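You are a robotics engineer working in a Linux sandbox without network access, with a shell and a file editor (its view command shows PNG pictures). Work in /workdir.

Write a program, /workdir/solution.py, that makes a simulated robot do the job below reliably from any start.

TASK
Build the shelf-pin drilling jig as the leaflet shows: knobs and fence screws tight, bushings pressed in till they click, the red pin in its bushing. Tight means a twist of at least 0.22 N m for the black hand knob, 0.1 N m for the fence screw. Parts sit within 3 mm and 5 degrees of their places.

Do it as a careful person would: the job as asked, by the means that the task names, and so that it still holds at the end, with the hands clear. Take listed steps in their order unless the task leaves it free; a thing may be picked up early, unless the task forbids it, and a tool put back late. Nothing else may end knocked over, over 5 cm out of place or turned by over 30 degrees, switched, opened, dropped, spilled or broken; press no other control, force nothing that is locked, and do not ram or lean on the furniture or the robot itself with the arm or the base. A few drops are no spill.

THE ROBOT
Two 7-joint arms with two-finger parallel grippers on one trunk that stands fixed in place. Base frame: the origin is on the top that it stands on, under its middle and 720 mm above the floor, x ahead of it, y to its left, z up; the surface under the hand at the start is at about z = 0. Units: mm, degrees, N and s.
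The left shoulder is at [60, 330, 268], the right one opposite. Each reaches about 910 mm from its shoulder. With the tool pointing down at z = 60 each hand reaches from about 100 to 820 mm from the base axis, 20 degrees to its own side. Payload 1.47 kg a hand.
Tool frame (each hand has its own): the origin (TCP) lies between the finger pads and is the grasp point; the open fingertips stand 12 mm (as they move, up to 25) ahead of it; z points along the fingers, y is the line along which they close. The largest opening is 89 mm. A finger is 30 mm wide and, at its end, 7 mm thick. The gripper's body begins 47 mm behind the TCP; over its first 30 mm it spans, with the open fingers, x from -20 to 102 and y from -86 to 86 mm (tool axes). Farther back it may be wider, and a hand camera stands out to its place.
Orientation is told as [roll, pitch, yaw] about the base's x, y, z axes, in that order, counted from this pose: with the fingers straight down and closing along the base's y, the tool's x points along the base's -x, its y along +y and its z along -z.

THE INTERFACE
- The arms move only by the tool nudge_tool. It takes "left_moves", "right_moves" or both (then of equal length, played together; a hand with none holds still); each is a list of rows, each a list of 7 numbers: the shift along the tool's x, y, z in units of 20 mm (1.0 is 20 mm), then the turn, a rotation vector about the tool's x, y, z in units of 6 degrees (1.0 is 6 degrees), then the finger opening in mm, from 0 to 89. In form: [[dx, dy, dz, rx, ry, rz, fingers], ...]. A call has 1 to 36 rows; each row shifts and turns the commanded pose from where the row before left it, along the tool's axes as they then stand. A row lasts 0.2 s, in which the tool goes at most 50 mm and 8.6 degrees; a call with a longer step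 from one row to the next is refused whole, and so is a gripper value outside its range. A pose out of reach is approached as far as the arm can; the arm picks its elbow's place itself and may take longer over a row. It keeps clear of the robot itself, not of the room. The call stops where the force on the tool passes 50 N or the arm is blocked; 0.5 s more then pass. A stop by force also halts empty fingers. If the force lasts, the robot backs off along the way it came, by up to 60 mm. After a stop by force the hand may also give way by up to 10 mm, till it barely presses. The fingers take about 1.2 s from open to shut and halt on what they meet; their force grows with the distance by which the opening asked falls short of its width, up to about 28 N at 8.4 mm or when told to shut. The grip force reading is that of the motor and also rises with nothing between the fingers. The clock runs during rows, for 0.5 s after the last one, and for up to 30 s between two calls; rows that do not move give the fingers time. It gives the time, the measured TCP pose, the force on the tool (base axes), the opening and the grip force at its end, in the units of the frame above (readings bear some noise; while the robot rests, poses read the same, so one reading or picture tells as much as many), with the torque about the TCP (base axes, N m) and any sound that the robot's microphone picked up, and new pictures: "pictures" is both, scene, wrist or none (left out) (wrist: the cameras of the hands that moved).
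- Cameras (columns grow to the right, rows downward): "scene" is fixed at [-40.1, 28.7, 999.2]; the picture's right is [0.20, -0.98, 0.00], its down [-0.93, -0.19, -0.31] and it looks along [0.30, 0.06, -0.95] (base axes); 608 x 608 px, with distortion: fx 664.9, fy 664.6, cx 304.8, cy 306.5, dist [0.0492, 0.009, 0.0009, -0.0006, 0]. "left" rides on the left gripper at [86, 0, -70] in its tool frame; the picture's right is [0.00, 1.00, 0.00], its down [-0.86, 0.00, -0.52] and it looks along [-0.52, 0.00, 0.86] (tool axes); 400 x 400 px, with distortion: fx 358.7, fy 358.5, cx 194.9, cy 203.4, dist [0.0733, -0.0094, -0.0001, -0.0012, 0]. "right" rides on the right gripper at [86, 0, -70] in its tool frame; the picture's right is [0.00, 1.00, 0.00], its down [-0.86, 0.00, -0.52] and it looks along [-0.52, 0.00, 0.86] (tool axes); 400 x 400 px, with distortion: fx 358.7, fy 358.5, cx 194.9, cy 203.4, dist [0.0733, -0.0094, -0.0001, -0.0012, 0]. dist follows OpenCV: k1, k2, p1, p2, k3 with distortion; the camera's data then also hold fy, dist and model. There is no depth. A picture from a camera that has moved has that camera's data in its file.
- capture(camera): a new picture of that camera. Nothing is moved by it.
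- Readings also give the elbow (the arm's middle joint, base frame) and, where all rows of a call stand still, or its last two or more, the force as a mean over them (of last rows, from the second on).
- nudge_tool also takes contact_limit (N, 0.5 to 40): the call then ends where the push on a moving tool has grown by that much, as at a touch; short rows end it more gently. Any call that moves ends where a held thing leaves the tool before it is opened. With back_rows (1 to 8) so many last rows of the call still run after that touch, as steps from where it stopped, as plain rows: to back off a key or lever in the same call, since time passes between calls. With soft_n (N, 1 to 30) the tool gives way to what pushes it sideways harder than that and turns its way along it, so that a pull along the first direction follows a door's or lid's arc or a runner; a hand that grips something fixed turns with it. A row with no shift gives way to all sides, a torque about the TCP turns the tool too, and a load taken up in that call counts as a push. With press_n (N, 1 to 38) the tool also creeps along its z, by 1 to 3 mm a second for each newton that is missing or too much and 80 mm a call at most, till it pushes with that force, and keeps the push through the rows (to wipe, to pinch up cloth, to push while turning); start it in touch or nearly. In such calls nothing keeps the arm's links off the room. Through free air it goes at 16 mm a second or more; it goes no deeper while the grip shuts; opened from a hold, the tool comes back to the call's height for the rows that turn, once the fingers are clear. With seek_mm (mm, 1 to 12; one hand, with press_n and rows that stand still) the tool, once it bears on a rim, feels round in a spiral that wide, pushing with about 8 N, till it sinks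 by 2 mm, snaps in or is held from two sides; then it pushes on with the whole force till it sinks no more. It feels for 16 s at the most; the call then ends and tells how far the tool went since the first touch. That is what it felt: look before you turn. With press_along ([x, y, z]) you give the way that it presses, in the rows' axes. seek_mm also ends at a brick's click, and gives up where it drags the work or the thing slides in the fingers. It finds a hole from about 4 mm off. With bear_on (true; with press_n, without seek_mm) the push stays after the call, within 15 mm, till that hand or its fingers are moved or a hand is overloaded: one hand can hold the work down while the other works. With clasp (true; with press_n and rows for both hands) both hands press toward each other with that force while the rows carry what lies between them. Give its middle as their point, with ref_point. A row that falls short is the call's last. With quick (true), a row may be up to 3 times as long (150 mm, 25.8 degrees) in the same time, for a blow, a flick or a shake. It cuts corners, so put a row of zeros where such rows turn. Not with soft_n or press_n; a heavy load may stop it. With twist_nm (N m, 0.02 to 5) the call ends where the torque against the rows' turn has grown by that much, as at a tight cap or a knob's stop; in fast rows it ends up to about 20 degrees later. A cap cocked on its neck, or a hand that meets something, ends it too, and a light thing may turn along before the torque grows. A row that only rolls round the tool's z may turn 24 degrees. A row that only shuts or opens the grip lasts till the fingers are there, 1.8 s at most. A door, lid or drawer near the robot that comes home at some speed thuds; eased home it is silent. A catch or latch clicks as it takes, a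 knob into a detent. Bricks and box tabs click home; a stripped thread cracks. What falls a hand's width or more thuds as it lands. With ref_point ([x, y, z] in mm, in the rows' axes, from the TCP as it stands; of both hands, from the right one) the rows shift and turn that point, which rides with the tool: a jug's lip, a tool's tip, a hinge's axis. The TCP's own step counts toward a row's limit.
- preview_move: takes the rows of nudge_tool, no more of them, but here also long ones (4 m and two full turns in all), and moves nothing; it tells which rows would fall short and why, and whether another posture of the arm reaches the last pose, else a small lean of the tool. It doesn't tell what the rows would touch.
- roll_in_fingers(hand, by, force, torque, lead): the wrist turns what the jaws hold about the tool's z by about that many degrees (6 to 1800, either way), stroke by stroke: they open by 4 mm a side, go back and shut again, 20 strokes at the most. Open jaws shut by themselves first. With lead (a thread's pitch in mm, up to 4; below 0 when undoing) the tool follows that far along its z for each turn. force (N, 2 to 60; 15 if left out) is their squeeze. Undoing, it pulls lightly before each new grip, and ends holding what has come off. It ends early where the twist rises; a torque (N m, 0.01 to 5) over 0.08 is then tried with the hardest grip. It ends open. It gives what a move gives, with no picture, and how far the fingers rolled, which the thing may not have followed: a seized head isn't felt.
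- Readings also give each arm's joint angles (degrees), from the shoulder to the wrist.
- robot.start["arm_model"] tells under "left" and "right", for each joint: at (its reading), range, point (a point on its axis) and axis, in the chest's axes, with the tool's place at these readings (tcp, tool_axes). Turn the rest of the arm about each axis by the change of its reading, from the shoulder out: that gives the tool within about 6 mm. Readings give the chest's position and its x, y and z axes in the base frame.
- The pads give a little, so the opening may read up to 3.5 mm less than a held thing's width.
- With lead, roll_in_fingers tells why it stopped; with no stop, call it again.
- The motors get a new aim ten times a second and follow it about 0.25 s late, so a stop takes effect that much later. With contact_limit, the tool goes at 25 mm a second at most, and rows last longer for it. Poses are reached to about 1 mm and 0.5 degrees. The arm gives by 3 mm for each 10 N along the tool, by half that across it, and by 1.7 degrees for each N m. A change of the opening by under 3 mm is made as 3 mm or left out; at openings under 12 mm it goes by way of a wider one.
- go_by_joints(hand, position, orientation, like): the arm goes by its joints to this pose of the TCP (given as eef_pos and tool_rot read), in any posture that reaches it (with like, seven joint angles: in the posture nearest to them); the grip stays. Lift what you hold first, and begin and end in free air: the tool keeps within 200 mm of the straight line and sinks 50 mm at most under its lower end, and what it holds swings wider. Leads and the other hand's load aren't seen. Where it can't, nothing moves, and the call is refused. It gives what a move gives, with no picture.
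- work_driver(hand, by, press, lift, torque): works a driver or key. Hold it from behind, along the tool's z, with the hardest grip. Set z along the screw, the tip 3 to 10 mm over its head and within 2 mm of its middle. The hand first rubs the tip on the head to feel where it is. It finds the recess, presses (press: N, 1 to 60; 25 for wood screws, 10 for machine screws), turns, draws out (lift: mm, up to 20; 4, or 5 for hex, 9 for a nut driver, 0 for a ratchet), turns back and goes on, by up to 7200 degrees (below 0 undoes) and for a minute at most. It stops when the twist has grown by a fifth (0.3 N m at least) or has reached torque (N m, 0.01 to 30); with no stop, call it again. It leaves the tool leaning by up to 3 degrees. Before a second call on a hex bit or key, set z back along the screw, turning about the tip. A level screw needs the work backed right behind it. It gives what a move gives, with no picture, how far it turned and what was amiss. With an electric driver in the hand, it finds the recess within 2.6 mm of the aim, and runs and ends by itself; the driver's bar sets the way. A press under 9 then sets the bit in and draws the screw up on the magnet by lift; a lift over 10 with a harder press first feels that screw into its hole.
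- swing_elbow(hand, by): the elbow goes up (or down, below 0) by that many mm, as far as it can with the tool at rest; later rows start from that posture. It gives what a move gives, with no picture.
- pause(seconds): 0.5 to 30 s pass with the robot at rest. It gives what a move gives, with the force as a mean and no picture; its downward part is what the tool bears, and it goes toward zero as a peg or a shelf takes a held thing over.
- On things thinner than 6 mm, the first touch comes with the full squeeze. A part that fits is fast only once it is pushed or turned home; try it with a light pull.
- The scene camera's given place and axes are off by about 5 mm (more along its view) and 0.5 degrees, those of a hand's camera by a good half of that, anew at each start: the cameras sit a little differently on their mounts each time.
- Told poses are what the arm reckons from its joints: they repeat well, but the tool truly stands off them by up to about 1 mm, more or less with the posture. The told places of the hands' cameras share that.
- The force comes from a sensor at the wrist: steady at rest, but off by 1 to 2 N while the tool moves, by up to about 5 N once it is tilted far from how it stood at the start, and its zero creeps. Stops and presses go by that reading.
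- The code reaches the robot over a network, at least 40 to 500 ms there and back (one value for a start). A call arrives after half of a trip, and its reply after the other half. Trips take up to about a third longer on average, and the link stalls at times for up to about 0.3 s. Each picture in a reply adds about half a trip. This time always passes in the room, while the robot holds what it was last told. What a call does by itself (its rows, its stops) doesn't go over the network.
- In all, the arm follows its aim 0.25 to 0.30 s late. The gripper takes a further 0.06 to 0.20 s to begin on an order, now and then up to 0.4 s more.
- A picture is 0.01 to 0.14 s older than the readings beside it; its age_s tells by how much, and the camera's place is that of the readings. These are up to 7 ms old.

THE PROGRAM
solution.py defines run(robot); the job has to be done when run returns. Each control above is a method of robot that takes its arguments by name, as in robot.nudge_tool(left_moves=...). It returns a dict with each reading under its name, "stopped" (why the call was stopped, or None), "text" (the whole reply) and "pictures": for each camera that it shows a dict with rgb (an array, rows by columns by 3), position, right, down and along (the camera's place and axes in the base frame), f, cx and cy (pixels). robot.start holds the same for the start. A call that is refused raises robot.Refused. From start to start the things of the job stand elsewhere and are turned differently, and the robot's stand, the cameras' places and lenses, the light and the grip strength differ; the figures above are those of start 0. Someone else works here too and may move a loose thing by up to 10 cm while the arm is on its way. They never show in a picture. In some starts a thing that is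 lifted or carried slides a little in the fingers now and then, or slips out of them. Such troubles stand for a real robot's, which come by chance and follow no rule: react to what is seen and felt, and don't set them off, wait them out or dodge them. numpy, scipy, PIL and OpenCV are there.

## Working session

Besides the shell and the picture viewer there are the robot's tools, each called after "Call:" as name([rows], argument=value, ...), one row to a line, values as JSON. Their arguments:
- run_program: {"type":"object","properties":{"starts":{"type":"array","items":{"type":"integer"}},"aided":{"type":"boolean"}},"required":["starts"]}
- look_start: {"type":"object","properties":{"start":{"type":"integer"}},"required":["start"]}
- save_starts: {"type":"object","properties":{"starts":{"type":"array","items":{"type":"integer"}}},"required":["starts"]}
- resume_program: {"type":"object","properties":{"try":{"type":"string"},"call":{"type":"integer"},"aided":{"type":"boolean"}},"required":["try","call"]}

Start 0 reads:
time_s: 0.0
left_eef_pos: [329.0, 489.4, 359.2]
left_tool_rot: [0.0, 0.0, 0.0]
left_contact_force: [0.0, 0.0, 0.0]
left_wrist_torque: [0.0, 0.0, 0.0]
left_gripper_width: 88.8
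left_finger_force: 0.0
left_joint angles: [-54.6, -33.6, 16.7, 124.2, 9.1, 88.2, 139.1]
left_elbow: [3.0, 222.9, 540.0]
right_eef_pos: [385.9, 64.3, 331.6]
right_tool_rot: [0.1, 0.0, 0.1]
right_contact_force: [0.0, 0.0, 0.0]
right_wrist_torque: [0.0, 0.0, 0.0]
right_gripper_width: 88.8
right_finger_force: 0.1
right_joint angles: [45.9, 6.5, 4.8, 92.2, -0.5, 81.3, -129.3]
right_elbow: [116.0, -265.9, 553.1]
chest position: [-0.1, -0.0, 268.1]
chest axes: [[1.0, 0.0, 0.0], [0.0, 1.0, 0.0], [0.0, 0.0, 1.0]]
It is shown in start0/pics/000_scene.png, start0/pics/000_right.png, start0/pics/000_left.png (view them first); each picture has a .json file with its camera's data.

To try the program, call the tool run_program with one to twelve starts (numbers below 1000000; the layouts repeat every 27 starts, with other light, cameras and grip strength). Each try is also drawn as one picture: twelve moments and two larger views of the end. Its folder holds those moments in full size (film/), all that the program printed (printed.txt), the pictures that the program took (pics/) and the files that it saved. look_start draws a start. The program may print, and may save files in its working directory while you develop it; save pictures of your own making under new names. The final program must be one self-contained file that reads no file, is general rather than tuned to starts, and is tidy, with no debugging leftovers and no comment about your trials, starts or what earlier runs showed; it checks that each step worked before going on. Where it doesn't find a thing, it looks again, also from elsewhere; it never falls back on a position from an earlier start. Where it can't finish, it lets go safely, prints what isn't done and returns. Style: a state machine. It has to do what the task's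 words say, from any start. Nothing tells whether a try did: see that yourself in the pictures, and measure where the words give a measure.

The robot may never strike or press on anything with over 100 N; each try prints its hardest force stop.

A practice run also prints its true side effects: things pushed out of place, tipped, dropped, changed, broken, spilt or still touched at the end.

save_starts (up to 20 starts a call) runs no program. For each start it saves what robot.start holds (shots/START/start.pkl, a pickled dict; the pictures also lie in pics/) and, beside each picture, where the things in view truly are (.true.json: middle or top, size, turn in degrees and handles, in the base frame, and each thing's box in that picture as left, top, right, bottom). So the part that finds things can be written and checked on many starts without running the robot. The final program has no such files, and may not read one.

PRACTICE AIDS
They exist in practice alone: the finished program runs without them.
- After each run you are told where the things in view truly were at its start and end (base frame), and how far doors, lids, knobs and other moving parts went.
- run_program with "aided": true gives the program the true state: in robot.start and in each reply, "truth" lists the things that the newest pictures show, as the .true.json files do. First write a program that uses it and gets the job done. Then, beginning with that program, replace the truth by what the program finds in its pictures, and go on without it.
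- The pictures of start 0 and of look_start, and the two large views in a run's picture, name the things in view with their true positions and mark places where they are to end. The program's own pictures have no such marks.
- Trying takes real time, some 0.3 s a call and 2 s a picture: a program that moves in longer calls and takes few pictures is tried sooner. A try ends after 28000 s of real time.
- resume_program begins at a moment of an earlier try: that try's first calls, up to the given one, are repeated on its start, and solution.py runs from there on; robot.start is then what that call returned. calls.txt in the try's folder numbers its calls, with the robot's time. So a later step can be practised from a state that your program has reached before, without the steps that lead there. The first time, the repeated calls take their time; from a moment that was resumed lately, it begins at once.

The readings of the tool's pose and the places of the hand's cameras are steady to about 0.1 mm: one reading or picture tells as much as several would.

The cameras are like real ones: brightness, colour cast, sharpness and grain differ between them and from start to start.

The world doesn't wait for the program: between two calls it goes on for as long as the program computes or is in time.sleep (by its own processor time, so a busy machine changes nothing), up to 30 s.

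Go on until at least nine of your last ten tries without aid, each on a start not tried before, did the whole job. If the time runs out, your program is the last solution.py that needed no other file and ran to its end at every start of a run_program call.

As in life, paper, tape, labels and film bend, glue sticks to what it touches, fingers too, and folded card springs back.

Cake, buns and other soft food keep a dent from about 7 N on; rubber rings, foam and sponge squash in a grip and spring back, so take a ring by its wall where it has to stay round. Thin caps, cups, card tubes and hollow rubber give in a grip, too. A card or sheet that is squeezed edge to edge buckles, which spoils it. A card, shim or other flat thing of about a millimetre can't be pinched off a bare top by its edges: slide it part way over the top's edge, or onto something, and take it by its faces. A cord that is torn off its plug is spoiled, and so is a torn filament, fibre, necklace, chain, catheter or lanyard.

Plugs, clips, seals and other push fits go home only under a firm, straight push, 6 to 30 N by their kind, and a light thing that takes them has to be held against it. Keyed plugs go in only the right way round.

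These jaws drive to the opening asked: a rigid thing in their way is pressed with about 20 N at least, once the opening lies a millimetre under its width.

```bash
cd /workdir; ls -laR . | head -50; for f in start0/pics/*.json; do echo $f; cat $f; echo; done; nproc; free -g; python3 -V
```

```text
.:
total 16
drwxr-xr-x  4 agent agent 4096 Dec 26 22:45 .
drwxr-xr-x 22 root  root  4096 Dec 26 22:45 ..
drwxr-xr-x  2 agent agent 4096 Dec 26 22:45 pics
drwxr-xr-x  3 agent agent 4096 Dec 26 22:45 start0

./pics:
total 8
drwxr-xr-x 2 agent agent 4096 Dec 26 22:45 .
drwxr-xr-x 4 agent agent 4096 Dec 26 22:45 ..

./start0:
total 12
drwxr-xr-x 3 agent agent 4096 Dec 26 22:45 .
drwxr-xr-x 4 agent agent 4096 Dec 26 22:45 ..
drwxr-xr-x 2 agent agent 4096 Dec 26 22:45 pics

./start0/pics:
total 1000
drwxr-xr-x 2 agent agent   4096 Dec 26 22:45 .
drwxr-xr-x 3 agent agent   4096 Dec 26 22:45 ..
-rw-r--r-- 1 agent agent    273 Jan  1  1970 000_left.json
-rw-r--r-- 1 agent agent 234474 Jan  1  1970 000_left.png
-rw-r--r-- 1 agent agent    271 Jan  1  1970 000_right.json
-rw-r--r-- 1 agent agent 273976 Jan  1  1970 000_right.png
-rw-r--r-- 1 agent agent    271 Jan  1  1970 000_scene.json
-rw-r--r-- 1 agent agent 487707 Jan  1  1970 000_scene.png
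start0/pics/000_left.json
{"position": [242.7, 488.7, 428.6], "right": [0.0007, 1.0, 0.0002], "down": [0.8559, -0.0007, 0.5172], "along": [0.5172, -0.0002, -0.8559], "f": 358.7, "cx": 194.9, "cy": 203.4, "fy": 358.5, "dist": [0.0733, -0.0094, -0.0001, -0.0012, 0], "model": "radial", "age_s": 0.045}
start0/pics/000_right.json
{"position": [299.4, 63.2, 399.9], "right": [-0.0017, 1.0, 0.0011], "down": [0.8561, 0.0009, 0.5169], "along": [0.5169, 0.0017, -0.8561], "f": 358.7, "cx": 194.9, "cy": 203.4, "fy": 358.5, "dist": [0.0733, -0.0094, -0.0001, -0.0012, 0], "model": "radial", "age_s": 0.054}
start0/pics/000_scene.json
{"position": [-40.1, 28.7, 999.2], "right": [0.1962, -0.9806, 0.0], "down": [-0.9327, -0.1866, -0.3085], "along": [0.3025, 0.0605, -0.9512], "f": 664.9, "cx": 304.8, "cy": 306.5, "fy": 664.6, "dist": [0.0492, 0.009, 0.0009, -0.0006, 0], "model": "radial", "age_s": 0.085}
2
               total        used        free      shared  buff/cache   available
Mem:               3           0           3           0           0           3
Swap:              0           0           0
Python 3.13.15
```

View /workdir/start0/pics/000_scene.png

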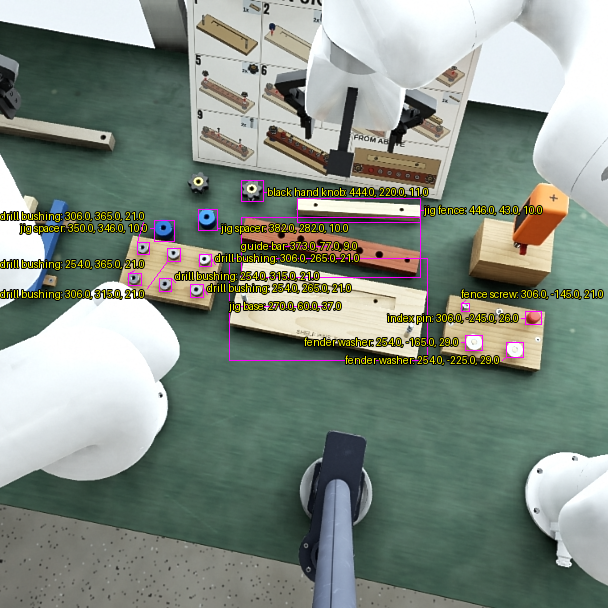

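View /workdir/start0/pics/000_right.png

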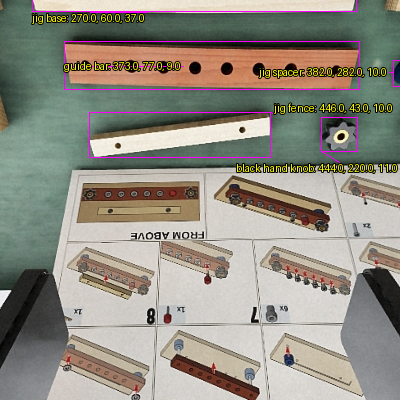

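View /workdir/start0/pics/000_left.png

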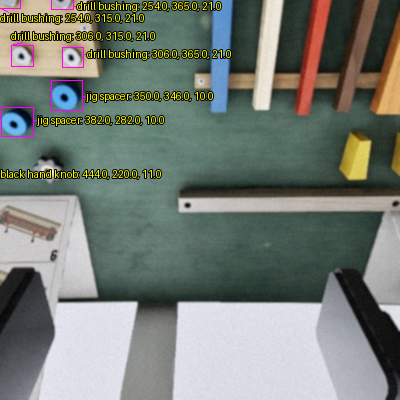

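Call:
save_starts(starts=[0,1,2,3,4,5,6,7,8,9,10,11,12,13,14,15,16,17,18,19])

```text
shots/0: start.pkl, pics/000_scene.true.json, pics/000_right.true.json, pics/000_left.true.json
shots/1: start.pkl, pics/000_scene.true.json, pics/000_right.true.json, pics/000_left.true.json
shots/2: start.pkl, pics/000_scene.true.json, pics/000_right.true.json, pics/000_left.true.json
shots/3: start.pkl, pics/000_scene.true.json, pics/000_right.true.json, pics/000_left.true.json
shots/4: start.pkl, pics/000_scene.true.json, pics/000_right.true.json, pics/000_left.true.json
shots/5: start.pkl, pics/000_scene.true.json, pics/000_right.true.json, pics/000_left.true.json
shots/6: start.pkl, pics/000_scene.true.json, pics/000_right.true.json, pics/000_left.true.json
shots/7: start.pkl, pics/000_scene.true.json, pics/000_right.true.json, pics/000_left.true.json
shots/8: start.pkl, pics/000_scene.true.json, pics/000_right.true.json, pics/000_left.true.json
shots/9: start.pkl, pics/000_scene.true.json, pics/000_right.true.json, pics/000_left.true.json
shots/10: start.pkl, pics/000_scene.true.json, pics/000_right.true.json, pics/000_left.true.json
shots/11: start.pkl, pics/000_scene.true.json, pics/000_right.true.json, pics/000_left.true.json
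shots/12: start.pkl, pics/000_scene.true.json, pics/000_right.true.json, pics/000_left.true.json
shots/13: start.pkl, pics/000_scene.true.json, pics/000_right.true.json, pics/000_left.true.json
shots/14: start.pkl, pics/000_scene.true.json, pics/000_right.true.json, pics/000_left.true.json
shots/15: start.pkl, pics/000_scene.true.json, pics/000_right.true.json, pics/000_left.true.json
shots/16: start.pkl, pics/000_scene.true.json, pics/000_right.true.json, pics/000_left.true.json
shots/17: start.pkl, pics/000_scene.true.json, pics/000_right.true.json, pics/000_left.true.json
shots/18: start.pkl, pics/000_scene.true.json, pics/000_right.true.json, pics/000_left.true.json
shots/19: start.pkl, pics/000_scene.true.json, pics/000_right.true.json, pics/000_left.true.json
```

Call:
look_start(start=1)

```text
time_s: 0.0
left_eef_pos: [395.0, 505.2, 288.0]
left_tool_rot: [0.1, -0.1, -0.1]
left_contact_force: [0.0, 0.0, 0.0]
left_wrist_torque: [0.0, 0.0, 0.0]
left_gripper_width: 88.7
left_finger_force: 0.1
left_joint angles: [-52.5, -21.2, 21.4, 126.6, 7.9, 73.3, 145.2]
left_elbow: [38.9, 271.0, 559.1]
right_eef_pos: [489.8, 32.3, 283.4]
right_tool_rot: [0.0, 0.0, 0.0]
right_contact_force: [0.0, 0.0, 0.0]
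right_wrist_torque: [0.0, 0.0, 0.0]
right_gripper_width: 88.7
right_finger_force: 0.1
right_joint angles: [30.8, 17.1, 11.3, 86.5, -3.4, 76.8, -137.7]
right_elbow: [171.0, -251.8, 533.0]
chest position: [-0.1, -0.1, 268.0]
chest axes: [[1.0, 0.0, 0.0], [0.0, 1.0, 0.0], [0.0, 0.0, 1.0]]
pictures: runs/002_start1/pics/000_scene.png, runs/002_start1/pics/000_right.png, runs/002_start1/pics/000_left.png
```

```bash
cd /workdir; ls -R shots/0 runs; cat shots/0/pics/000_scene.true.json; echo; cat shots/0/pics/000_right.true.json; echo; python3 -c "
import pickle
d=pickle.load(open('shots/0/start.pkl','rb'))
for k,v in d.items():
    if k=='pictures':
        for c,p in v.items(): print(c,{a:(b if a!='rgb' else b.shape) for a,b in p.items()})
    else: print(k,':',v)
"
```

```text
runs:
002_start1

runs/002_start1:
pics

runs/002_start1/pics:
000_left.json
000_left.png
000_right.json
000_right.png
000_scene.json
000_scene.png

shots/0:
pics
start.pkl

shots/0/pics:
000_left.json
000_left.png
000_left.true.json
000_right.json
000_right.png
000_right.true.json
000_scene.json
000_scene.png
000_scene.true.json
{"time_s": 0.0, "things": [{"name": "jig base", "centre": [270.0, 60.0, 37.0], "size": [292.0, 110.0, 74.0], "yaw": -90.0, "tilt": 0, "foot_top_z": [0.0, 74.0], "box": [229, 258, 427, 360]}, {"name": "guide bar", "centre": [373.0, 77.0, 9.0], "size": [286.0, 36.0, 18.0], "yaw": -91.0, "tilt": 0, "foot_top_z": [0.0, 18.0], "box": [241, 217, 420, 277]}, {"name": "jig fence", "centre": [446.0, 43.0, 10.0], "size": [200.0, 20.0, 20.0], "yaw": -82.0, "tilt": 0, "foot_top_z": [0.0, 20.0], "box": [297, 198, 420, 222]}, {"name": "jig spacer", "centre": [382.0, 282.0, 10.0], "size": [28.0, 28.0, 20.0], "yaw": -81.0, "tilt": 0, "foot_top_z": [0.0, 20.0], "box": [198, 209, 217, 230]},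 {"name": "fender washer", "centre": [254.0, -165.0, 29.0], "size": [24.0, 24.0, 2.0], "yaw": -90.0, "tilt": 0, "foot_top_z": [28.0, 30.0], "box": [465, 335, 482, 350]}, {"name": "jig spacer", "centre": [350.0, 346.0, 10.0], "size": [28.0, 28.0, 20.0], "yaw": -115.0, "tilt": 0, "foot_top_z": [0.0, 20.0], "box": [154, 220, 174, 241]}, {"name": "fender washer", "centre": [254.0, -225.0, 29.0], "size": [24.0, 24.0, 2.0], "yaw": -77.0, "tilt": 0, "foot_top_z": [28.0, 30.0], "box": [506, 342, 523, 357]}, {"name": "index pin", "centre": [306.0, -245.0, 26.0], "size": [18.0, 18.0, 47.0], "yaw": -90.0, "tilt": 0, "foot_top_z": [2.0, 49.0], "box": [525, 311, 541, 324]}, {"name": "drill bushing", "centre": [254.0, 365.0, 21.0], "size": [18.0, 18.0, 25.0], "yaw": -90.0, "tilt": 0, "foot_top_z": [8.0, 33.0], "box": [128, 273, 141, 285]}, {"name": "drill bushing", "centre": [254.0, 315.0, 21.0], "size": [18.0, 18.0, 25.0], "yaw": -90.0, "tilt": 0, "foot_top_z": [8.0, 33.0], "box": [159, 278, 171, 291]}, {"name": "drill bushing", "centre": [254.0, 265.0, 21.0], "size": [18.0, 18.0, 25.0], "yaw": -90.0, "tilt": 0, "foot_top_z": [8.0, 33.0], "box": [190, 284, 203, 297]}, {"name": "drill bushing", "centre": [306.0, 365.0, 21.0], "size": [18.0, 18.0, 25.0], "yaw": -90.0, "tilt": 0, "foot_top_z": [8.0, 33.0], "box": [137, 242, 149, 254]}, {"name": "drill bushing", "centre": [306.0, 315.0, 21.0], "size": [18.0, 18.0, 25.0], "yaw": -90.0, "tilt": 0, "foot_top_z": [8.0, 33.0], "box": [167, 248, 180, 261]}, {"name": "drill bushing", "centre": [306.0, 265.0, 21.0], "size": [18.0, 18.0, 25.0], "yaw": -90.0, "tilt": 0, "foot_top_z": [8.0, 33.0], "box": [199, 254, 211, 266]}, {"name": "black hand knob", "centre": [444.0, 220.0, 11.0], "size": [35.0, 34.0, 22.0], "yaw": -88.0, "tilt": 0, "foot_top_z":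 [0.0, 23.0], "box": [241, 180, 263, 201]}, {"name": "fence screw", "centre": [306.0, -145.0, 21.0], "size": [11.0, 11.0, 34.0], "yaw": -90.0, "tilt": 0, "foot_top_z": [4.0, 38.0], "box": [461, 303, 469, 311]}]}
{"time_s": 0.0, "things": [{"name": "jig base", "centre": [270.0, 60.0, 37.0], "size": [292.0, 110.0, 74.0], "yaw": -90.0, "tilt": 0, "foot_top_z": [0.0, 74.0], "box": [32, -6, 356, 11]}, {"name": "guide bar", "centre": [373.0, 77.0, 9.0], "size": [286.0, 36.0, 18.0], "yaw": -91.0, "tilt": 0, "foot_top_z": [0.0, 18.0], "box": [64, 41, 359, 89]}, {"name": "jig fence", "centre": [446.0, 43.0, 10.0], "size": [200.0, 20.0, 20.0], "yaw": -82.0, "tilt": 0, "foot_top_z": [0.0, 20.0], "box": [89, 112, 270, 157]}, {"name": "jig spacer", "centre": [382.0, 282.0, 10.0], "size": [28.0, 28.0, 20.0], "yaw": -81.0, "tilt": 0, "foot_top_z": [0.0, 20.0], "box": [393, 60, 403, 86]}, {"name": "fender washer", "centre": [254.0, -165.0, 29.0], "size": [24.0, 24.0, 2.0], "yaw": -90.0, "tilt": 0, "foot_top_z": [28.0, 30.0]}, {"name": "jig spacer", "centre": [350.0, 346.0, 10.0], "size": [28.0, 28.0, 20.0], "yaw": -115.0, "tilt": 0, "foot_top_z": [0.0, 20.0]}, {"name": "fender washer", "centre": [254.0, -225.0, 29.0], "size": [24.0, 24.0, 2.0], "yaw": -77.0, "tilt": 0, "foot_top_z": [28.0, 30.0]}, {"name": "index pin", "centre": [306.0, -245.0, 26.0], "size": [18.0, 18.0, 47.0], "yaw": -90.0, "tilt": 0, "foot_top_z": [2.0, 49.0]}, {"name": "drill bushing", "centre": [254.0, 365.0, 21.0], "size": [18.0, 18.0, 25.0], "yaw": -90.0, "tilt": 0, "foot_top_z": [8.0, 33.0]}, {"name": "drill bushing", "centre": [254.0, 315.0, 21.0], "size": [18.0, 18.0, 25.0], "yaw": -90.0, "tilt": 0, "foot_top_z": [8.0, 33.0]}, {"name": "drill bushing", "centre": [254.0, 265.0, 21.0], "size": [18.0, 18.0, 25.0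], "yaw": -90.0, "tilt": 0, "foot_top_z": [8.0, 33.0]}, {"name": "drill bushing", "centre": [306.0, 365.0, 21.0], "size": [18.0, 18.0, 25.0], "yaw": -90.0, "tilt": 0, "foot_top_z": [8.0, 33.0]}, {"name": "drill bushing", "centre": [306.0, 315.0, 21.0], "size": [18.0, 18.0, 25.0], "yaw": -90.0, "tilt": 0, "foot_top_z": [8.0, 33.0]}, {"name": "drill bushing", "centre": [306.0, 265.0, 21.0], "size": [18.0, 18.0, 25.0], "yaw": -90.0, "tilt": 0, "foot_top_z": [8.0, 33.0]}, {"name": "black hand knob", "centre": [444.0, 220.0, 11.0], "size": [35.0, 34.0, 22.0], "yaw": -88.0, "tilt": 0, "foot_top_z": [0.0, 23.0], "box": [321, 117, 357, 151]}, {"name": "fence screw", "centre": [306.0, -145.0, 21.0], "size": [11.0, 11.0, 34.0], "yaw": -90.0, "tilt": 0, "foot_top_z": [4.0, 38.0]}]}
stopped : None
text : time_s: 0.0
left_eef_pos: [329.0, 489.4, 359.2]
left_tool_rot: [0.0, 0.0, 0.0]
left_contact_force: [0.0, 0.0, 0.0]
left_wrist_torque: [0.0, 0.0, 0.0]
left_gripper_width: 88.8
left_finger_force: 0.0
left_joint angles: [-54.6, -33.6, 16.7, 124.2, 9.1, 88.2, 139.1]
left_elbow: [3.0, 222.9, 540.0]
right_eef_pos: [385.9, 64.3, 331.6]
right_tool_rot: [0.1, 0.0, 0.1]
right_contact_force: [0.0, 0.0, 0.0]
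right_wrist_torque: [0.0, 0.0, 0.0]
right_gripper_width: 88.8
right_finger_force: 0.1
right_joint angles: [45.9, 6.5, 4.8, 92.2, -0.5, 81.3, -129.3]
right_elbow: [116.0, -265.9, 553.1]
chest position: [-0.1, -0.0, 268.1]
chest axes: [[1.0, 0.0, 0.0], [0.0, 1.0, 0.0], [0.0, 0.0, 1.0]]
time_s : 0.0
left_eef_pos : [329.0, 489.4, 359.2]
left_tool_rot : [0.0, 0.0, 0.0]
left_contact_force : [0.0, 0.0, 0.0]
left_wrist_torque : [0.0, 0.0, 0.0]
left_gripper_width : 88.8
left_finger_force : 0.0
left_joint angles : [-54.6, -33.6, 16.7, 124.2, 9.1, 88.2, 139.1]
left_elbow : [3.0, 222.9, 540.0]
right_eef_pos : [385.9, 64.3, 331.6]
right_tool_rot : [0.1, 0.0, 0.1]
right_contact_force : [0.0, 0.0, 0.0]
right_wrist_torque : [0.0, 0.0, 0.0]
right_gripper_width : 88.8
right_finger_force : 0.1
right_joint angles : [45.9, 6.5, 4.8, 92.2, -0.5, 81.3, -129.3]
right_elbow : [116.0, -265.9, 553.1]
chest position : [-0.1, -0.0, 268.1]
chest axes : [[1.0, 0.0, 0.0], [0.0, 1.0, 0.0], [0.0, 0.0, 1.0]]
scene {'position': array([-40.1,  28.7, 999.2]), 'right': array([ 0.1962, -0.9806,  0.    ]), 'down': array([-0.9327, -0.1866, -0.3085]), 'along': array([ 0.3025,  0.0605, -0.9512]), 'f': 664.9, 'cx': 304.8, 'cy': 306.5, 'fy': 664.6, 'dist': array([ 0.0492,  0.009 ,  0.0009, -0.0006,  0.    ]), 'model': 'radial', 'age_s': 0.085, 'rgb': (608, 608, 3)}
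right {'position': array([299.4,  63.2, 399.9]), 'right': array([-0.0017,  1.    ,  0.0011]), 'down': array([0.8561, 0.0009, 0.5169]), 'along': array([ 0.5169,  0.0017, -0.8561]), 'f': 358.7, 'cx': 194.9, 'cy': 203.4, 'fy': 358.5, 'dist': array([ 0.0733, -0.0094, -0.0001, -0.0012,  0.    ]), 'model': 'radial', 'age_s': 0.054, 'rgb': (400, 400, 3)}
left {'position': array([242.7, 488.7, 428.6]), 'right': array([7.e-04, 1.e+00, 2.e-04]), 'down': array([ 8.559e-01, -7.000e-04,  5.172e-01]), 'along': array([ 5.172e-01, -2.000e-04, -8.559e-01]), 'f': 358.7, 'cx': 194.9, 'cy': 203.4, 'fy': 358.5, 'dist': array([ 0.0733, -0.0094, -0.0001, -0.0012,  0.    ]), 'model': 'radial', 'age_s': 0.045, 'rgb': (400, 400, 3)}
arm_model : {'left': {'at': [-54.6, -33.56, 16.68, 124.21, 9.13, 88.25, 139.11], 'range': [[-175.0, 175.0], [-116.0, 118.0], [-175.0, 175.0], [-3.0, 181.0], [-175.0, 175.0], [-95.0, 178.0], [-175.0, 175.0]], 'point': [[60.0, 330.0, 0.0], [60.0, 330.0, 0.0], [-33.8, 198.0, 244.2], [2.7, 223.4, 272.0], [271.5, 439.6, 338.0], [271.5, 439.6, 338.0], [328.9, 489.3, 241.0]], 'axis': [[0.0, 0.0, -1.0], [-0.8152, 0.5792, 0.0], [0.3202, 0.4507, -0.8333], [-0.6423, 0.7498, 0.1587], [-0.7559, -0.654, 0.0306], [-0.6543, 0.7563, 0.0002], [0.0001, -0.0001, 1.0]], 'slides': [False, False, False, False, False, False, False], 'tcp': [328.9, 489.4, 91.2], 'tool_axes': [[-1.0, 0.0005, 0.0001], [0.0005, 1.0, 0.0001], [-0.0001, 0.0001, -1.0]]}, 'right': {'at': [45.94, 6.49, 4.8, 92.2, -0.49, 81.3, -129.3], 'range': [[-175.0, 175.0], [-116.0, 118.0], [-175.0, 175.0], [-3.0, 181.0], [-175.0, 175.0], [-95.0, 178.0], [-175.0, 175.0]], 'point': [[60.0, -330.0, 0.0], [60.0, -330.0, 0.0], [83.0, -306.2, 291.2], [116.0, -265.8, 285.2], [338.0, 5.2, 310.3], [338.0, 5.2, 310.3], [386.0, 64.2, 213.3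]], 'axis': [[0.0, 0.0, 1.0], [-0.7186, 0.6954, 0.0], [0.0786, 0.0812, 0.9936], [-0.774, 0.6331, 0.0095], [0.6248, 0.7661, -0.1506], [-0.7749, 0.6321, 0.0009], [-0.0003, 0.0011, -1.0]], 'slides': [False, False, False, False, False, False, False], 'tcp': [385.9, 64.3, 63.5], 'tool_axes': [[-1.0, -0.0016, 0.0003], [-0.0016, 1.0, 0.0011], [-0.0003, 0.0011, -1.0]]}}
```

View /workdir/runs/002_start1/pics/000_scene.png

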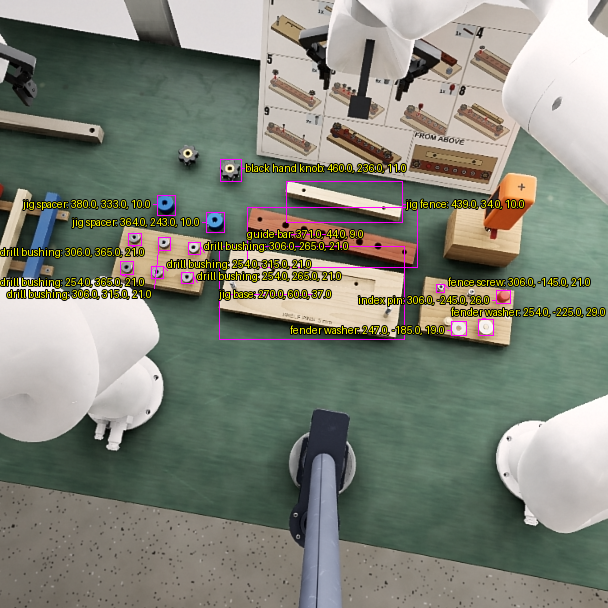

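View /workdir/runs/002_start1/pics/000_right.png

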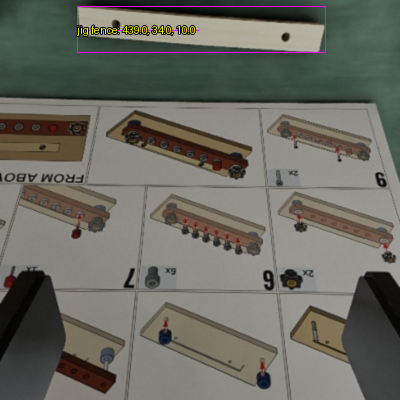

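```bash
cd /workdir; cat > survey.py <<'E'
import json,glob,sys,pickle
for s in sorted(int(x.split('/')[1]) for x in glob.glob('shots/*')):
    T=json.load(open(f'shots/{s}/pics/000_scene.true.json'))['things']
    d=pickle.load(open(f'shots/{s}/start.pkl','rb'))
    print('==',s,d['left_eef_pos'],d['right_eef_pos'],d['pictures']['scene']['position'])
    by={}
    for t in T: by.setdefault(t['name'],[]).append(t)
    for n,l in by.items():
        print('  ',n,' | '.join(f"{[int(v) for v in t['centre']]} y{int(t['yaw'])} t{t['tilt']}" for t in l), l[0]['size'], l[0]['foot_top_z'])
E
python3 survey.py
```

```text
== 0 [329.0, 489.4, 359.2] [385.9, 64.3, 331.6] [-40.1  28.7 999.2]
   jig base [270, 60, 37] y-90 t0 [292.0, 110.0, 74.0] [0.0, 74.0]
   guide bar [373, 77, 9] y-91 t0 [286.0, 36.0, 18.0] [0.0, 18.0]
   jig fence [446, 43, 10] y-82 t0 [200.0, 20.0, 20.0] [0.0, 20.0]
   jig spacer [382, 282, 10] y-81 t0 | [350, 346, 10] y-115 t0 [28.0, 28.0, 20.0] [0.0, 20.0]
   fender washer [254, -165, 29] y-90 t0 | [254, -225, 29] y-77 t0 [24.0, 24.0, 2.0] [28.0, 30.0]
   index pin [306, -245, 26] y-90 t0 [18.0, 18.0, 47.0] [2.0, 49.0]
   drill bushing [254, 365, 21] y-90 t0 | [254, 315, 21] y-90 t0 | [254, 265, 21] y-90 t0 | [306, 365, 21] y-90 t0 | [306, 315, 21] y-90 t0 | [306, 265, 21] y-90 t0 [18.0, 18.0, 25.0] [8.0, 33.0]
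   black hand knob [444, 220, 11] y-88 t0 [35.0, 34.0, 22.0] [0.0, 23.0]
   fence screw [306, -145, 21] y-90 t0 [11.0, 11.0, 34.0] [4.0, 38.0]
== 1 [395.0, 505.2, 288.0] [489.8, 32.3, 283.4] [  -5.8   31.5 1010.5]
   jig base [270, 60, 37] y-90 t0 [292.0, 110.0, 74.0] [0.0, 74.0]
   guide bar [371, 44, 9] y-94 t0 [286.0, 36.0, 18.0] [0.0, 18.0]
   jig fence [439, 34, 10] y-94 t0 [200.0, 20.0, 20.0] [0.0, 20.0]
   jig spacer [364, 243, 10] y-59 t0 | [380, 333, 10] y-109 t0 [28.0, 28.0, 20.0] [0.0, 20.0]
   fender washer [247, -185, 19] y-96 t0 | [254, -225, 29] y-90 t0 [24.0, 24.0, 2.0] [18.0, 20.0]
   index pin [306, -245, 26] y-90 t0 [18.0, 18.0, 47.0] [2.0, 49.0]
   drill bushing [254, 365, 21] y-90 t0 | [254, 315, 21] y-90 t0 | [254, 265, 21] y-90 t0 | [306, 365, 21] y-90 t0 | [306, 315, 21] y-90 t0 | [306, 265, 21] y-90 t0 [18.0, 18.0, 25.0] [8.0, 33.0]
   black hand knob [460, 236, 11] y-73 t0 [35.0, 34.0, 22.0] [0.0, 23.0]
   fence screw [306, -145, 21] y-90 t0 [11.0, 11.0, 34.0] [4.0, 38.0]
== 2 [343.4, 439.4, 337.2] [462.7, 9.8, 312.3] [ 44.4 889.6 395.9]
   jig base [270, 60, 37] y-90 t0 [292.0, 110.0, 74.0] [0.0, 74.0]
   guide bar [371, 55, 9] y-89 t0 [286.0, 36.0, 18.0] [0.0, 18.0]
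   jig fence [445, 31, 10] y-96 t0 [200.0, 20.0, 20.0] [0.0, 20.0]
   jig spacer [373, 258, 10] y-86 t0 | [503, 317, 10] y-93 t0 [28.0, 28.0, 20.0] [0.0, 20.0]
   fender washer [254, -225, 29] y-90 t0 [24.0, 24.0, 2.0] [28.0, 30.0]
   index pin [306, -245, 26] y-90 t0 [18.0, 18.0, 47.0] [2.0, 49.0]
   drill bushing [254, 365, 21] y-90 t0 | [254, 315, 21] y-90 t0 | [254, 265, 21] y-90 t0 | [306, 365, 21] y-90 t0 | [306, 315, 21] y-90 t0 | [306, 265, 21] y-90 t0 [18.0, 18.0, 25.0] [8.0, 33.0]
   black hand knob [451, 220, 11] y-89 t0 | [388, 407, 11] y-67 t0 [35.0, 34.0, 22.0] [0.0, 23.0]
   fence screw [306, -145, 21] y-90 t0 [11.0, 11.0, 34.0] [4.0, 38.0]
== 3 [389.0, 509.2, 293.2] [383.6, 76.5, 316.7] [  35.8  102.9 1030.4]
   jig base [270, 60, 37] y-90 t0 [292.0, 110.0, 74.0] [0.0, 74.0]
   guide bar [374, 69, 9] y-91 t0 [286.0, 36.0, 18.0] [0.0, 18.0]
   jig fence [440, 74, 10] y-89 t0 [200.0, 20.0, 20.0] [0.0, 20.0]
   jig spacer [424, 213, 10] y-83 t0 | [354, 388, 10] y-85 t0 [28.0, 28.0, 20.0] [0.0, 20.0]
   fender washer [269, -166, 25] y-85 t31 | [269, -220, 24] y-87 t29 [24.0, 24.0, 2.0] [16.0, 33.0]
   index pin [306, -245, 26] y-90 t0 [18.0, 18.0, 47.0] [2.0, 49.0]
   drill bushing [254, 365, 21] y-90 t0 | [254, 315, 21] y-90 t0 | [254, 265, 21] y-90 t0 | [306, 365, 21] y-90 t0 | [306, 315, 21] y-90 t0 | [306, 265, 21] y-90 t0 [18.0, 18.0, 25.0] [8.0, 33.0]
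   black hand knob [405, 279, 11] y-81 t0 [35.0, 34.0, 22.0] [0.0, 23.0]
   fence screw [306, -145, 21] y-90 t0 [11.0, 11.0, 34.0] [4.0, 38.0]
== 4 [432.6, 478.5, 344.6] [458.3, 63.5, 266.0] [ -82.5   46.2 1066.3]
   jig base [220, 10, 37] y-90 t0 [292.0, 110.0, 74.0] [0.0, 74.0]
   guide bar [332, -21, 9] y-95 t0 [286.0, 36.0, 18.0] [0.0, 18.0]
   jig fence [397, 8, 10] y-86 t0 [200.0, 20.0, 20.0] [0.0, 20.0]
   jig spacer [308, 206, 10] y-101 t0 | [309, 282, 10] y-89 t0 [28.0, 28.0, 20.0] [0.0, 20.0]
   fender washer [204, -215, 29] y-90 t0 | [204, -274, 29] y-89 t0 [24.0, 24.0, 2.0] [28.0, 30.0]
   index pin [256, -295, 26] y-90 t0 [18.0, 18.0, 47.0] [2.0, 49.0]
   drill bushing [204, 265, 21] y-90 t0 | [204, 215, 21] y-90 t0 | [256, 315, 21] y-90 t0 | [256, 265, 21] y-90 t0 | [256, 215, 21] y-90 t0 [18.0, 18.0, 25.0] [8.0, 33.0]
   black hand knob [406, 203, 11] y-104 t0 | [283, 379, 11] y-50 t0 [35.0, 34.0, 22.0] [0.0, 23.0]
   fence screw [256, -195, 21] y-90 t0 [11.0, 11.0, 34.0] [4.0, 38.0]
== 5 [382.0, 394.2, 303.8] [385.9, 67.3, 354.1] [ -47.7  -83.1 1007.1]
   jig base [270, 60, 37] y-90 t0 [292.0, 110.0, 74.0] [0.0, 74.0]
   guide bar [380, 44, 9] y-95 t0 [286.0, 36.0, 18.0] [0.0, 18.0]
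   jig fence [443, 30, 10] y-90 t0 [200.0, 20.0, 20.0] [0.0, 20.0]
   jig spacer [365, 285, 10] y-86 t0 | [372, 380, 10] y-69 t0 [28.0, 28.0, 20.0] [0.0, 20.0]
   fender washer [268, -183, 19] y-83 t0 | [254, -225, 29] y-90 t0 [24.0, 24.0, 2.0] [18.0, 20.0]
   index pin [306, -245, 26] y-90 t0 [18.0, 18.0, 47.0] [2.0, 49.0]
   drill bushing [254, 365, 21] y-90 t0 | [254, 315, 21] y-90 t0 | [254, 265, 21] y-90 t0 | [306, 365, 21] y-90 t0 | [306, 315, 21] y-90 t0 | [306, 265, 21] y-90 t0 [18.0, 18.0, 25.0] [8.0, 33.0]
   black hand knob [428, 290, 11] y-97 t0 [35.0, 34.0, 22.0] [0.0, 23.0]
   fence screw [306, -145, 21] y-90 t0 [11.0, 11.0, 34.0] [4.0, 38.0]
== 6 [422.5, 474.5, 315.4] [462.0, 27.0, 341.6] [-137.7  -68.4 1331.9]
   jig base [270, 60, 37] y-90 t0 [292.0, 110.0, 74.0] [0.0, 74.0]
   guide bar [381, 76, 9] y-96 t0 [286.0, 36.0, 18.0] [0.0, 18.0]
   jig fence [456, 13, 10] y-92 t0 [200.0, 20.0, 20.0] [0.0, 20.0]
   jig spacer [451, 160, 10] y-73 t0 | [366, 383, 10] y-69 t0 [28.0, 28.0, 20.0] [0.0, 20.0]
   fender washer [254, -165, 29] y-90 t0 | [251, -244, 19] y-89 t0 [24.0, 24.0, 2.0] [28.0, 30.0]
   index pin [306, -245, 26] y-90 t0 [18.0, 18.0, 47.0] [2.0, 49.0]
   drill bushing [254, 365, 21] y-90 t0 | [254, 315, 21] y-90 t0 | [254, 265, 21] y-90 t0 | [306, 365, 21] y-90 t0 | [306, 315, 21] y-90 t0 | [306, 265, 21] y-90 t0 [18.0, 18.0, 25.0] [8.0, 33.0]
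   black hand knob [414, 274, 11] y-90 t0 [35.0, 34.0, 22.0] [0.0, 23.0]
   fence screw [306, -145, 21] y-90 t0 [11.0, 11.0, 34.0] [4.0, 38.0]
== 7 [345.1, 528.3, 276.5] [462.0, 27.4, 278.0] [  18.5  -50.2 1002.1]
   jig base [270, 60, 37] y-90 t0 [292.0, 110.0, 74.0] [0.0, 74.0]
   guide bar [374, 84, 9] y-91 t0 [286.0, 36.0, 18.0] [0.0, 18.0]
   jig fence [436, 5, 10] y-81 t0 [200.0, 20.0, 20.0] [0.0, 20.0]
   jig spacer [461, 176, 10] y-96 t0 | [371, 365, 10] y-106 t0 [28.0, 28.0, 20.0] [0.0, 20.0]
   fender washer [254, -165, 29] y-90 t0 | [250, -205, 19] y-90 t0 [24.0, 24.0, 2.0] [28.0, 30.0]
   index pin [306, -245, 26] y-90 t0 [18.0, 18.0, 47.0] [2.0, 49.0]
   drill bushing [254, 365, 21] y-90 t0 | [254, 315, 21] y-90 t0 | [254, 265, 21] y-90 t0 | [306, 365, 21] y-90 t0 | [306, 315, 21] y-90 t0 | [306, 265, 21] y-90 t0 [18.0, 18.0, 25.0] [8.0, 33.0]
   black hand knob [375, 290, 11] y-122 t0 [35.0, 34.0, 22.0] [0.0, 23.0]
   fence screw [306, -145, 21] y-90 t0 [11.0, 11.0, 34.0] [4.0, 38.0]
== 8 [373.3, 509.2, 300.0] [457.0, 72.4, 252.3] [-93.    8.2 787.6]
   jig base [270, 60, 37] y-90 t0 [292.0, 110.0, 74.0] [0.0, 74.0]
   guide bar [385, 32, 9] y-90 t0 [286.0, 36.0, 18.0] [0.0, 18.0]
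   jig fence [440, 55, 10] y-91 t0 [200.0, 20.0, 20.0] [0.0, 20.0]
   jig spacer [424, 216, 10] y-109 t0 | [368, 292, 10] y-116 t0 [28.0, 28.0, 20.0] [0.0, 20.0]
   fender washer [250, -181, 24] y-101 t27 | [254, -225, 29] y-90 t0 [24.0, 24.0, 2.0] [18.0, 31.0]
   index pin [306, -245, 26] y-90 t0 [18.0, 18.0, 47.0] [2.0, 49.0]
   drill bushing [254, 315, 21] y-90 t0 | [254, 265, 21] y-90 t0 | [306, 365, 21] y-90 t0 | [306, 315, 21] y-90 t0 | [306, 265, 21] y-90 t0 [18.0, 18.0, 25.0] [8.0, 33.0]
   black hand knob [368, 221, 11] y-91 t0 | [461, 382, 11] y-57 t0 [35.0, 34.0, 22.0] [0.0, 23.0]
   jig leaflet [568, 17, 133] y-90 t0 [420.0, 193.0, 265.0] [0.0, 265.0]
== 9 [421.2, 483.0, 268.1] [390.4, 30.9, 313.5] [ -12.8   11.4 1009.7]
   jig base [270, 60, 37] y-90 t0 [292.0, 110.0, 74.0] [0.0, 74.0]
   guide bar [383, 44, 9] y-95 t0 [286.0, 36.0, 18.0] [0.0, 18.0]
   jig fence [446, 93, 10] y-91 t0 [200.0, 20.0, 20.0] [0.0, 20.0]
   jig spacer [365, 237, 10] y-91 t0 | [383, 370, 10] y-89 t0 [28.0, 28.0, 20.0] [0.0, 20.0]
   fender washer [252, -150, 24] y-92 t30 | [260, -240, 24] y-85 t29 [24.0, 24.0, 2.0] [16.0, 33.0]
   index pin [306, -245, 26] y-90 t0 [18.0, 18.0, 47.0] [2.0, 49.0]
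   drill bushing [254, 365, 21] y-90 t0 | [254, 315, 21] y-90 t0 | [254, 265, 21] y-90 t0 | [306, 365, 21] y-90 t0 | [306, 315, 21] y-90 t0 | [306, 265, 21] y-90 t0 [18.0, 18.0, 25.0] [8.0, 33.0]
   black hand knob [354, 319, 11] y-87 t0 [35.0, 34.0, 22.0] [0.0, 23.0]
   fence screw [306, -145, 21] y-90 t0 [11.0, 11.0, 34.0] [4.0, 38.0]
== 10 [424.8, 498.3, 284.2] [388.6, 48.6, 354.6] [  57.4  133.7 1040.8]
   jig base [270, 60, 37] y-90 t0 [292.0, 110.0, 74.0] [0.0, 74.0]
   guide bar [365, 46, 9] y-90 t0 [286.0, 36.0, 18.0] [0.0, 18.0]
   jig fence [426, 55, 10] y-87 t0 [200.0, 20.0, 20.0] [0.0, 20.0]
   jig spacer [373, 293, 10] y-114 t0 | [348, 356, 10] y-70 t0 [28.0, 28.0, 20.0] [0.0, 20.0]
   fender washer [254, -165, 29] y-90 t0 | [252, -208, 24] y-99 t27 [24.0, 24.0, 2.0] [28.0, 30.0]
   index pin [306, -245, 26] y-90 t0 [18.0, 18.0, 47.0] [2.0, 49.0]
   drill bushing [254, 365, 21] y-90 t0 | [254, 315, 21] y-90 t0 | [254, 265, 21] y-90 t0 | [306, 365, 21] y-90 t0 | [306, 315, 21] y-90 t0 | [306, 265, 21] y-90 t0 [18.0, 18.0, 25.0] [8.0, 33.0]
   black hand knob [430, 193, 11] y-115 t0 [35.0, 34.0, 22.0] [0.0, 23.0]
   fence screw [306, -145, 21] y-90 t0 [11.0, 11.0, 34.0] [4.0, 38.0]
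== 11 [421.8, 482.3, 291.4] [523.5, 19.9, 260.0] [  85.6  -31.2 1017.8]
   jig base [270, 60, 37] y-90 t0 [292.0, 110.0, 74.0] [0.0, 74.0]
   guide bar [384, 47, 9] y-91 t0 [286.0, 36.0, 18.0] [0.0, 18.0]
   jig fence [440, 77, 10] y-92 t0 [200.0, 20.0, 20.0] [0.0, 20.0]
   jig spacer [365, 276, 10] y-98 t0 | [376, 334, 10] y-87 t0 [28.0, 28.0, 20.0] [0.0, 20.0]
   fender washer [254, -165, 29] y-90 t0 | [254, -225, 29] y-90 t0 [24.0, 24.0, 2.0] [28.0, 30.0]
   index pin [306, -245, 26] y-90 t0 [18.0, 18.0, 47.0] [2.0, 49.0]
   drill bushing [254, 365, 21] y-90 t0 | [254, 315, 21] y-90 t0 | [254, 265, 21] y-90 t0 | [306, 365, 21] y-90 t0 | [306, 315, 21] y-90 t0 | [306, 265, 21] y-90 t0 [18.0, 18.0, 25.0] [8.0, 33.0]
   black hand knob [424, 230, 11] y-106 t0 [35.0, 34.0, 22.0] [0.0, 23.0]
   fence screw [306, -145, 21] y-90 t0 [11.0, 11.0, 34.0] [4.0, 38.0]
== 12 [397.7, 517.4, 335.8] [462.7, 15.0, 284.1] [  28.2  -72.3 1029.7]
   jig base [270, 60, 37] y-90 t0 [292.0, 110.0, 74.0] [0.0, 74.0]
   guide bar [367, 69, 9] y-89 t0 [286.0, 36.0, 18.0] [0.0, 18.0]
   jig fence [429, 81, 10] y-85 t0 [200.0, 20.0, 20.0] [0.0, 20.0]
   jig spacer [355, 252, 10] y-80 t0 | [371, 389, 10] y-104 t0 [28.0, 28.0, 20.0] [0.0, 20.0]
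   fender washer [254, -180, 25] y-86 t29 | [254, -225, 29] y-90 t0 [24.0, 24.0, 2.0] [18.0, 31.0]
   index pin [306, -245, 26] y-90 t0 [18.0, 18.0, 47.0] [2.0, 49.0]
   drill bushing [254, 365, 21] y-90 t0 | [254, 315, 21] y-90 t0 | [254, 265, 21] y-90 t0 | [306, 365, 21] y-90 t0 | [306, 315, 21] y-90 t0 | [306, 265, 21] y-90 t0 [18.0, 18.0, 25.0] [8.0, 33.0]
   black hand knob [431, 265, 11] y-76 t0 [35.0, 34.0, 22.0] [0.0, 23.0]
   fence screw [306, -145, 21] y-90 t0 [11.0, 11.0, 34.0] [4.0, 38.0]
== 13 [417.7, 449.0, 257.6] [454.5, 85.9, 273.9] [-17.5 154.  988.7]
   jig base [270, 60, 37] y-90 t0 [292.0, 110.0, 74.0] [0.0, 74.0]
   guide bar [372, 91, 9] y-93 t0 [286.0, 36.0, 18.0] [0.0, 18.0]
   jig fence [439, 29, 10] y-87 t0 [200.0, 20.0, 20.0] [0.0, 20.0]
   jig spacer [443, 169, 10] y-77 t0 | [378, 269, 10] y-63 t0 [28.0, 28.0, 20.0] [0.0, 20.0]
   fender washer [248, -184, 19] y-92 t0 | [261, -240, 24] y-87 t28 [24.0, 24.0, 2.0] [18.0, 20.0]
   index pin [306, -245, 26] y-90 t0 [18.0, 18.0, 47.0] [2.0, 49.0]
   drill bushing [254, 365, 21] y-90 t0 | [254, 315, 21] y-90 t0 | [254, 265, 21] y-90 t0 | [306, 365, 21] y-90 t0 | [306, 315, 21] y-90 t0 | [306, 265, 21] y-90 t0 [18.0, 18.0, 25.0] [8.0, 33.0]
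   black hand knob [454, 254, 11] y-112 t0 [35.0, 34.0, 22.0] [0.0, 23.0]
   fence screw [306, -145, 21] y-90 t0 [11.0, 11.0, 34.0] [4.0, 38.0]
== 14 [435.1, 450.3, 307.2] [462.5, 13.9, 343.3] [  60.6   59.4 1028.7]
   jig base [270, 60, 37] y-90 t0 [292.0, 110.0, 74.0] [0.0, 74.0]
   guide bar [378, 57, 9] y-95 t0 [286.0, 36.0, 18.0] [0.0, 18.0]
   jig fence [455, 54, 10] y-95 t0 [200.0, 20.0, 20.0] [0.0, 20.0]
   jig spacer [352, 242, 10] y-87 t0 | [367, 397, 10] y-93 t0 [28.0, 28.0, 20.0] [0.0, 20.0]
   fender washer [267, -185, 19] y-94 t0 | [254, -225, 29] y-90 t0 [24.0, 24.0, 2.0] [18.0, 20.0]
   index pin [306, -245, 26] y-90 t0 [18.0, 18.0, 47.0] [2.0, 49.0]
   drill bushing [254, 365, 21] y-90 t0 | [254, 315, 21] y-90 t0 | [254, 265, 21] y-90 t0 | [306, 365, 21] y-90 t0 | [306, 315, 21] y-90 t0 | [306, 265, 21] y-90 t0 [18.0, 18.0, 25.0] [8.0, 33.0]
   black hand knob [456, 188, 11] y-88 t0 [35.0, 34.0, 22.0] [0.0, 23.0]
   fence screw [306, -145, 21] y-90 t0 [11.0, 11.0, 34.0] [4.0, 38.0]
== 15 [365.4, 526.8, 356.9] [460.7, 42.7, 267.8] [  81.8   59.5 1057.2]
   jig base [270, 60, 37] y-90 t0 [292.0, 110.0, 74.0] [0.0, 74.0]
   guide bar [379, 64, 9] y-85 t0 [286.0, 36.0, 18.0] [0.0, 18.0]
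   jig fence [436, 87, 10] y-90 t0 [200.0, 20.0, 20.0] [0.0, 20.0]
   jig spacer [377, 296, 10] y-79 t0 | [348, 246, 10] y-92 t0 [28.0, 28.0, 20.0] [0.0, 20.0]
   fender washer [259, -184, 19] y-87 t0 | [254, -225, 29] y-90 t0 [24.0, 24.0, 2.0] [18.0, 20.0]
   index pin [306, -245, 26] y-90 t0 [18.0, 18.0, 47.0] [2.0, 49.0]
   drill bushing [254, 365, 21] y-90 t0 | [254, 315, 21] y-90 t0 | [254, 265, 21] y-90 t0 | [306, 365, 21] y-90 t0 | [306, 315, 21] y-90 t0 | [306, 265, 21] y-90 t0 [18.0, 18.0, 25.0] [8.0, 33.0]
   black hand knob [440, 269, 11] y-90 t0 [35.0, 34.0, 22.0] [0.0, 23.0]
   fence screw [306, -145, 21] y-90 t0 [11.0, 11.0, 34.0] [4.0, 38.0]
== 16 [365.6, 420.2, 345.4] [459.2, 58.3, 274.3] [  63.   -36.3 1001.8]
   jig base [270, 60, 37] y-90 t0 [292.0, 110.0, 74.0] [0.0, 74.0]
   guide bar [368, 70, 9] y-92 t0 [286.0, 36.0, 18.0] [0.0, 18.0]
   jig fence [430, 29, 10] y-88 t0 [200.0, 20.0, 20.0] [0.0, 20.0]
   jig spacer [370, 295, 10] y-105 t0 | [370, 383, 10] y-69 t0 [28.0, 28.0, 20.0] [0.0, 20.0]
   fender washer [254, -165, 29] y-90 t0 | [254, -225, 29] y-90 t0 [24.0, 24.0, 2.0] [28.0, 30.0]
   index pin [306, -245, 26] y-90 t0 [18.0, 18.0, 47.0] [2.0, 49.0]
   drill bushing [254, 365, 21] y-90 t0 | [254, 315, 21] y-90 t0 | [254, 265, 21] y-90 t0 | [306, 365, 21] y-90 t0 | [306, 315, 21] y-90 t0 | [306, 265, 21] y-90 t0 [18.0, 18.0, 25.0] [8.0, 33.0]
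   black hand knob [431, 247, 11] y-100 t0 [35.0, 34.0, 22.0] [0.0, 23.0]
   fence screw [306, -145, 21] y-90 t0 [11.0, 11.0, 34.0] [4.0, 38.0]
== 17 [409.1, 493.0, 327.4] [462.8, 4.9, 336.3] [  97.2   18.  1044.5]
   jig base [270, 60, 37] y-90 t0 [292.0, 110.0, 74.0] [0.0, 74.0]
   guide bar [366, 76, 9] y-89 t0 [286.0, 36.0, 18.0] [0.0, 18.0]
   jig fence [425, 119, 10] y-98 t0 [200.0, 20.0, 20.0] [0.0, 20.0]
   jig spacer [369, 271, 10] y-74 t0 | [354, 370, 10] y-74 t0 [28.0, 28.0, 20.0] [0.0, 20.0]
   fender washer [252, -182, 24] y-83 t27 | [269, -222, 24] y-89 t29 [24.0, 24.0, 2.0] [17.0, 32.0]
   index pin [306, -245, 26] y-90 t0 [18.0, 18.0, 47.0] [2.0, 49.0]
   drill bushing [254, 365, 21] y-90 t0 | [254, 315, 21] y-90 t0 | [254, 265, 21] y-90 t0 | [306, 365, 21] y-90 t0 | [306, 315, 21] y-90 t0 | [306, 265, 21] y-90 t0 [18.0, 18.0, 25.0] [8.0, 33.0]
   black hand knob [465, 287, 11] y-91 t0 [35.0, 34.0, 22.0] [0.0, 23.0]
   fence screw [306, -145, 21] y-90 t0 [11.0, 11.0, 34.0] [4.0, 38.0]
== 18 [335.9, 505.9, 359.0] [387.1, 61.4, 292.8] [ -6.8 947.1 334. ]
   jig base [270, 60, 37] y-90 t0 [292.0, 110.0, 74.0] [0.0, 74.0]
   guide bar [374, 89, 9] y-92 t0 [286.0, 36.0, 18.0] [0.0, 18.0]
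   jig fence [464, 99, 10] y-95 t0 [200.0, 20.0, 20.0] [0.0, 20.0]
   jig spacer [353, 278, 10] y-93 t0 | [349, 345, 10] y-69 t0 [28.0, 28.0, 20.0] [0.0, 20.0]
   fender washer [254, -165, 29] y-90 t0 | [254, -225, 29] y-90 t0 [24.0, 24.0, 2.0] [28.0, 30.0]
   index pin [306, -245, 26] y-90 t0 [18.0, 18.0, 47.0] [2.0, 49.0]
   drill bushing [254, 365, 21] y-90 t0 | [254, 315, 21] y-90 t0 | [254, 265, 21] y-90 t0 | [306, 365, 21] y-90 t0 | [306, 315, 21] y-90 t0 | [306, 265, 21] y-90 t0 [18.0, 18.0, 25.0] [8.0, 33.0]
   black hand knob [407, 287, 11] y-93 t0 [35.0, 34.0, 22.0] [0.0, 23.0]
   fence screw [306, -145, 21] y-90 t0 [11.0, 11.0, 34.0] [4.0, 38.0]
== 19 [417.4, 486.3, 279.2] [462.9, 16.4, 324.2] [-55.6 -70.4 981.6]
   jig base [270, 60, 37] y-90 t0 [292.0, 110.0, 74.0] [0.0, 74.0]
   guide bar [385, 40, 9] y-91 t0 [286.0, 36.0, 18.0] [0.0, 18.0]
   jig fence [443, -9, 10] y-90 t0 [200.0, 20.0, 20.0] [0.0, 20.0]
   jig spacer [396, 225, 10] y-107 t0 | [371, 283, 10] y-76 t0 [28.0, 28.0, 20.0] [0.0, 20.0]
   fender washer [272, -170, 19] y-91 t0 | [254, -225, 29] y-90 t0 [24.0, 24.0, 2.0] [18.0, 20.0]
   index pin [306, -245, 26] y-90 t0 [18.0, 18.0, 47.0] [2.0, 49.0]
   drill bushing [254, 365, 21] y-90 t0 | [254, 315, 21] y-90 t0 | [254, 265, 21] y-90 t0 | [306, 365, 21] y-90 t0 | [306, 315, 21] y-90 t0 | [306, 265, 21] y-90 t0 [18.0, 18.0, 25.0] [8.0, 33.0]
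   black hand knob [445, 290, 11] y-99 t0 [35.0, 34.0, 22.0] [0.0, 23.0]
   fence screw [306, -145, 21] y-90 t0 [11.0, 11.0, 34.0] [4.0, 38.0]
```

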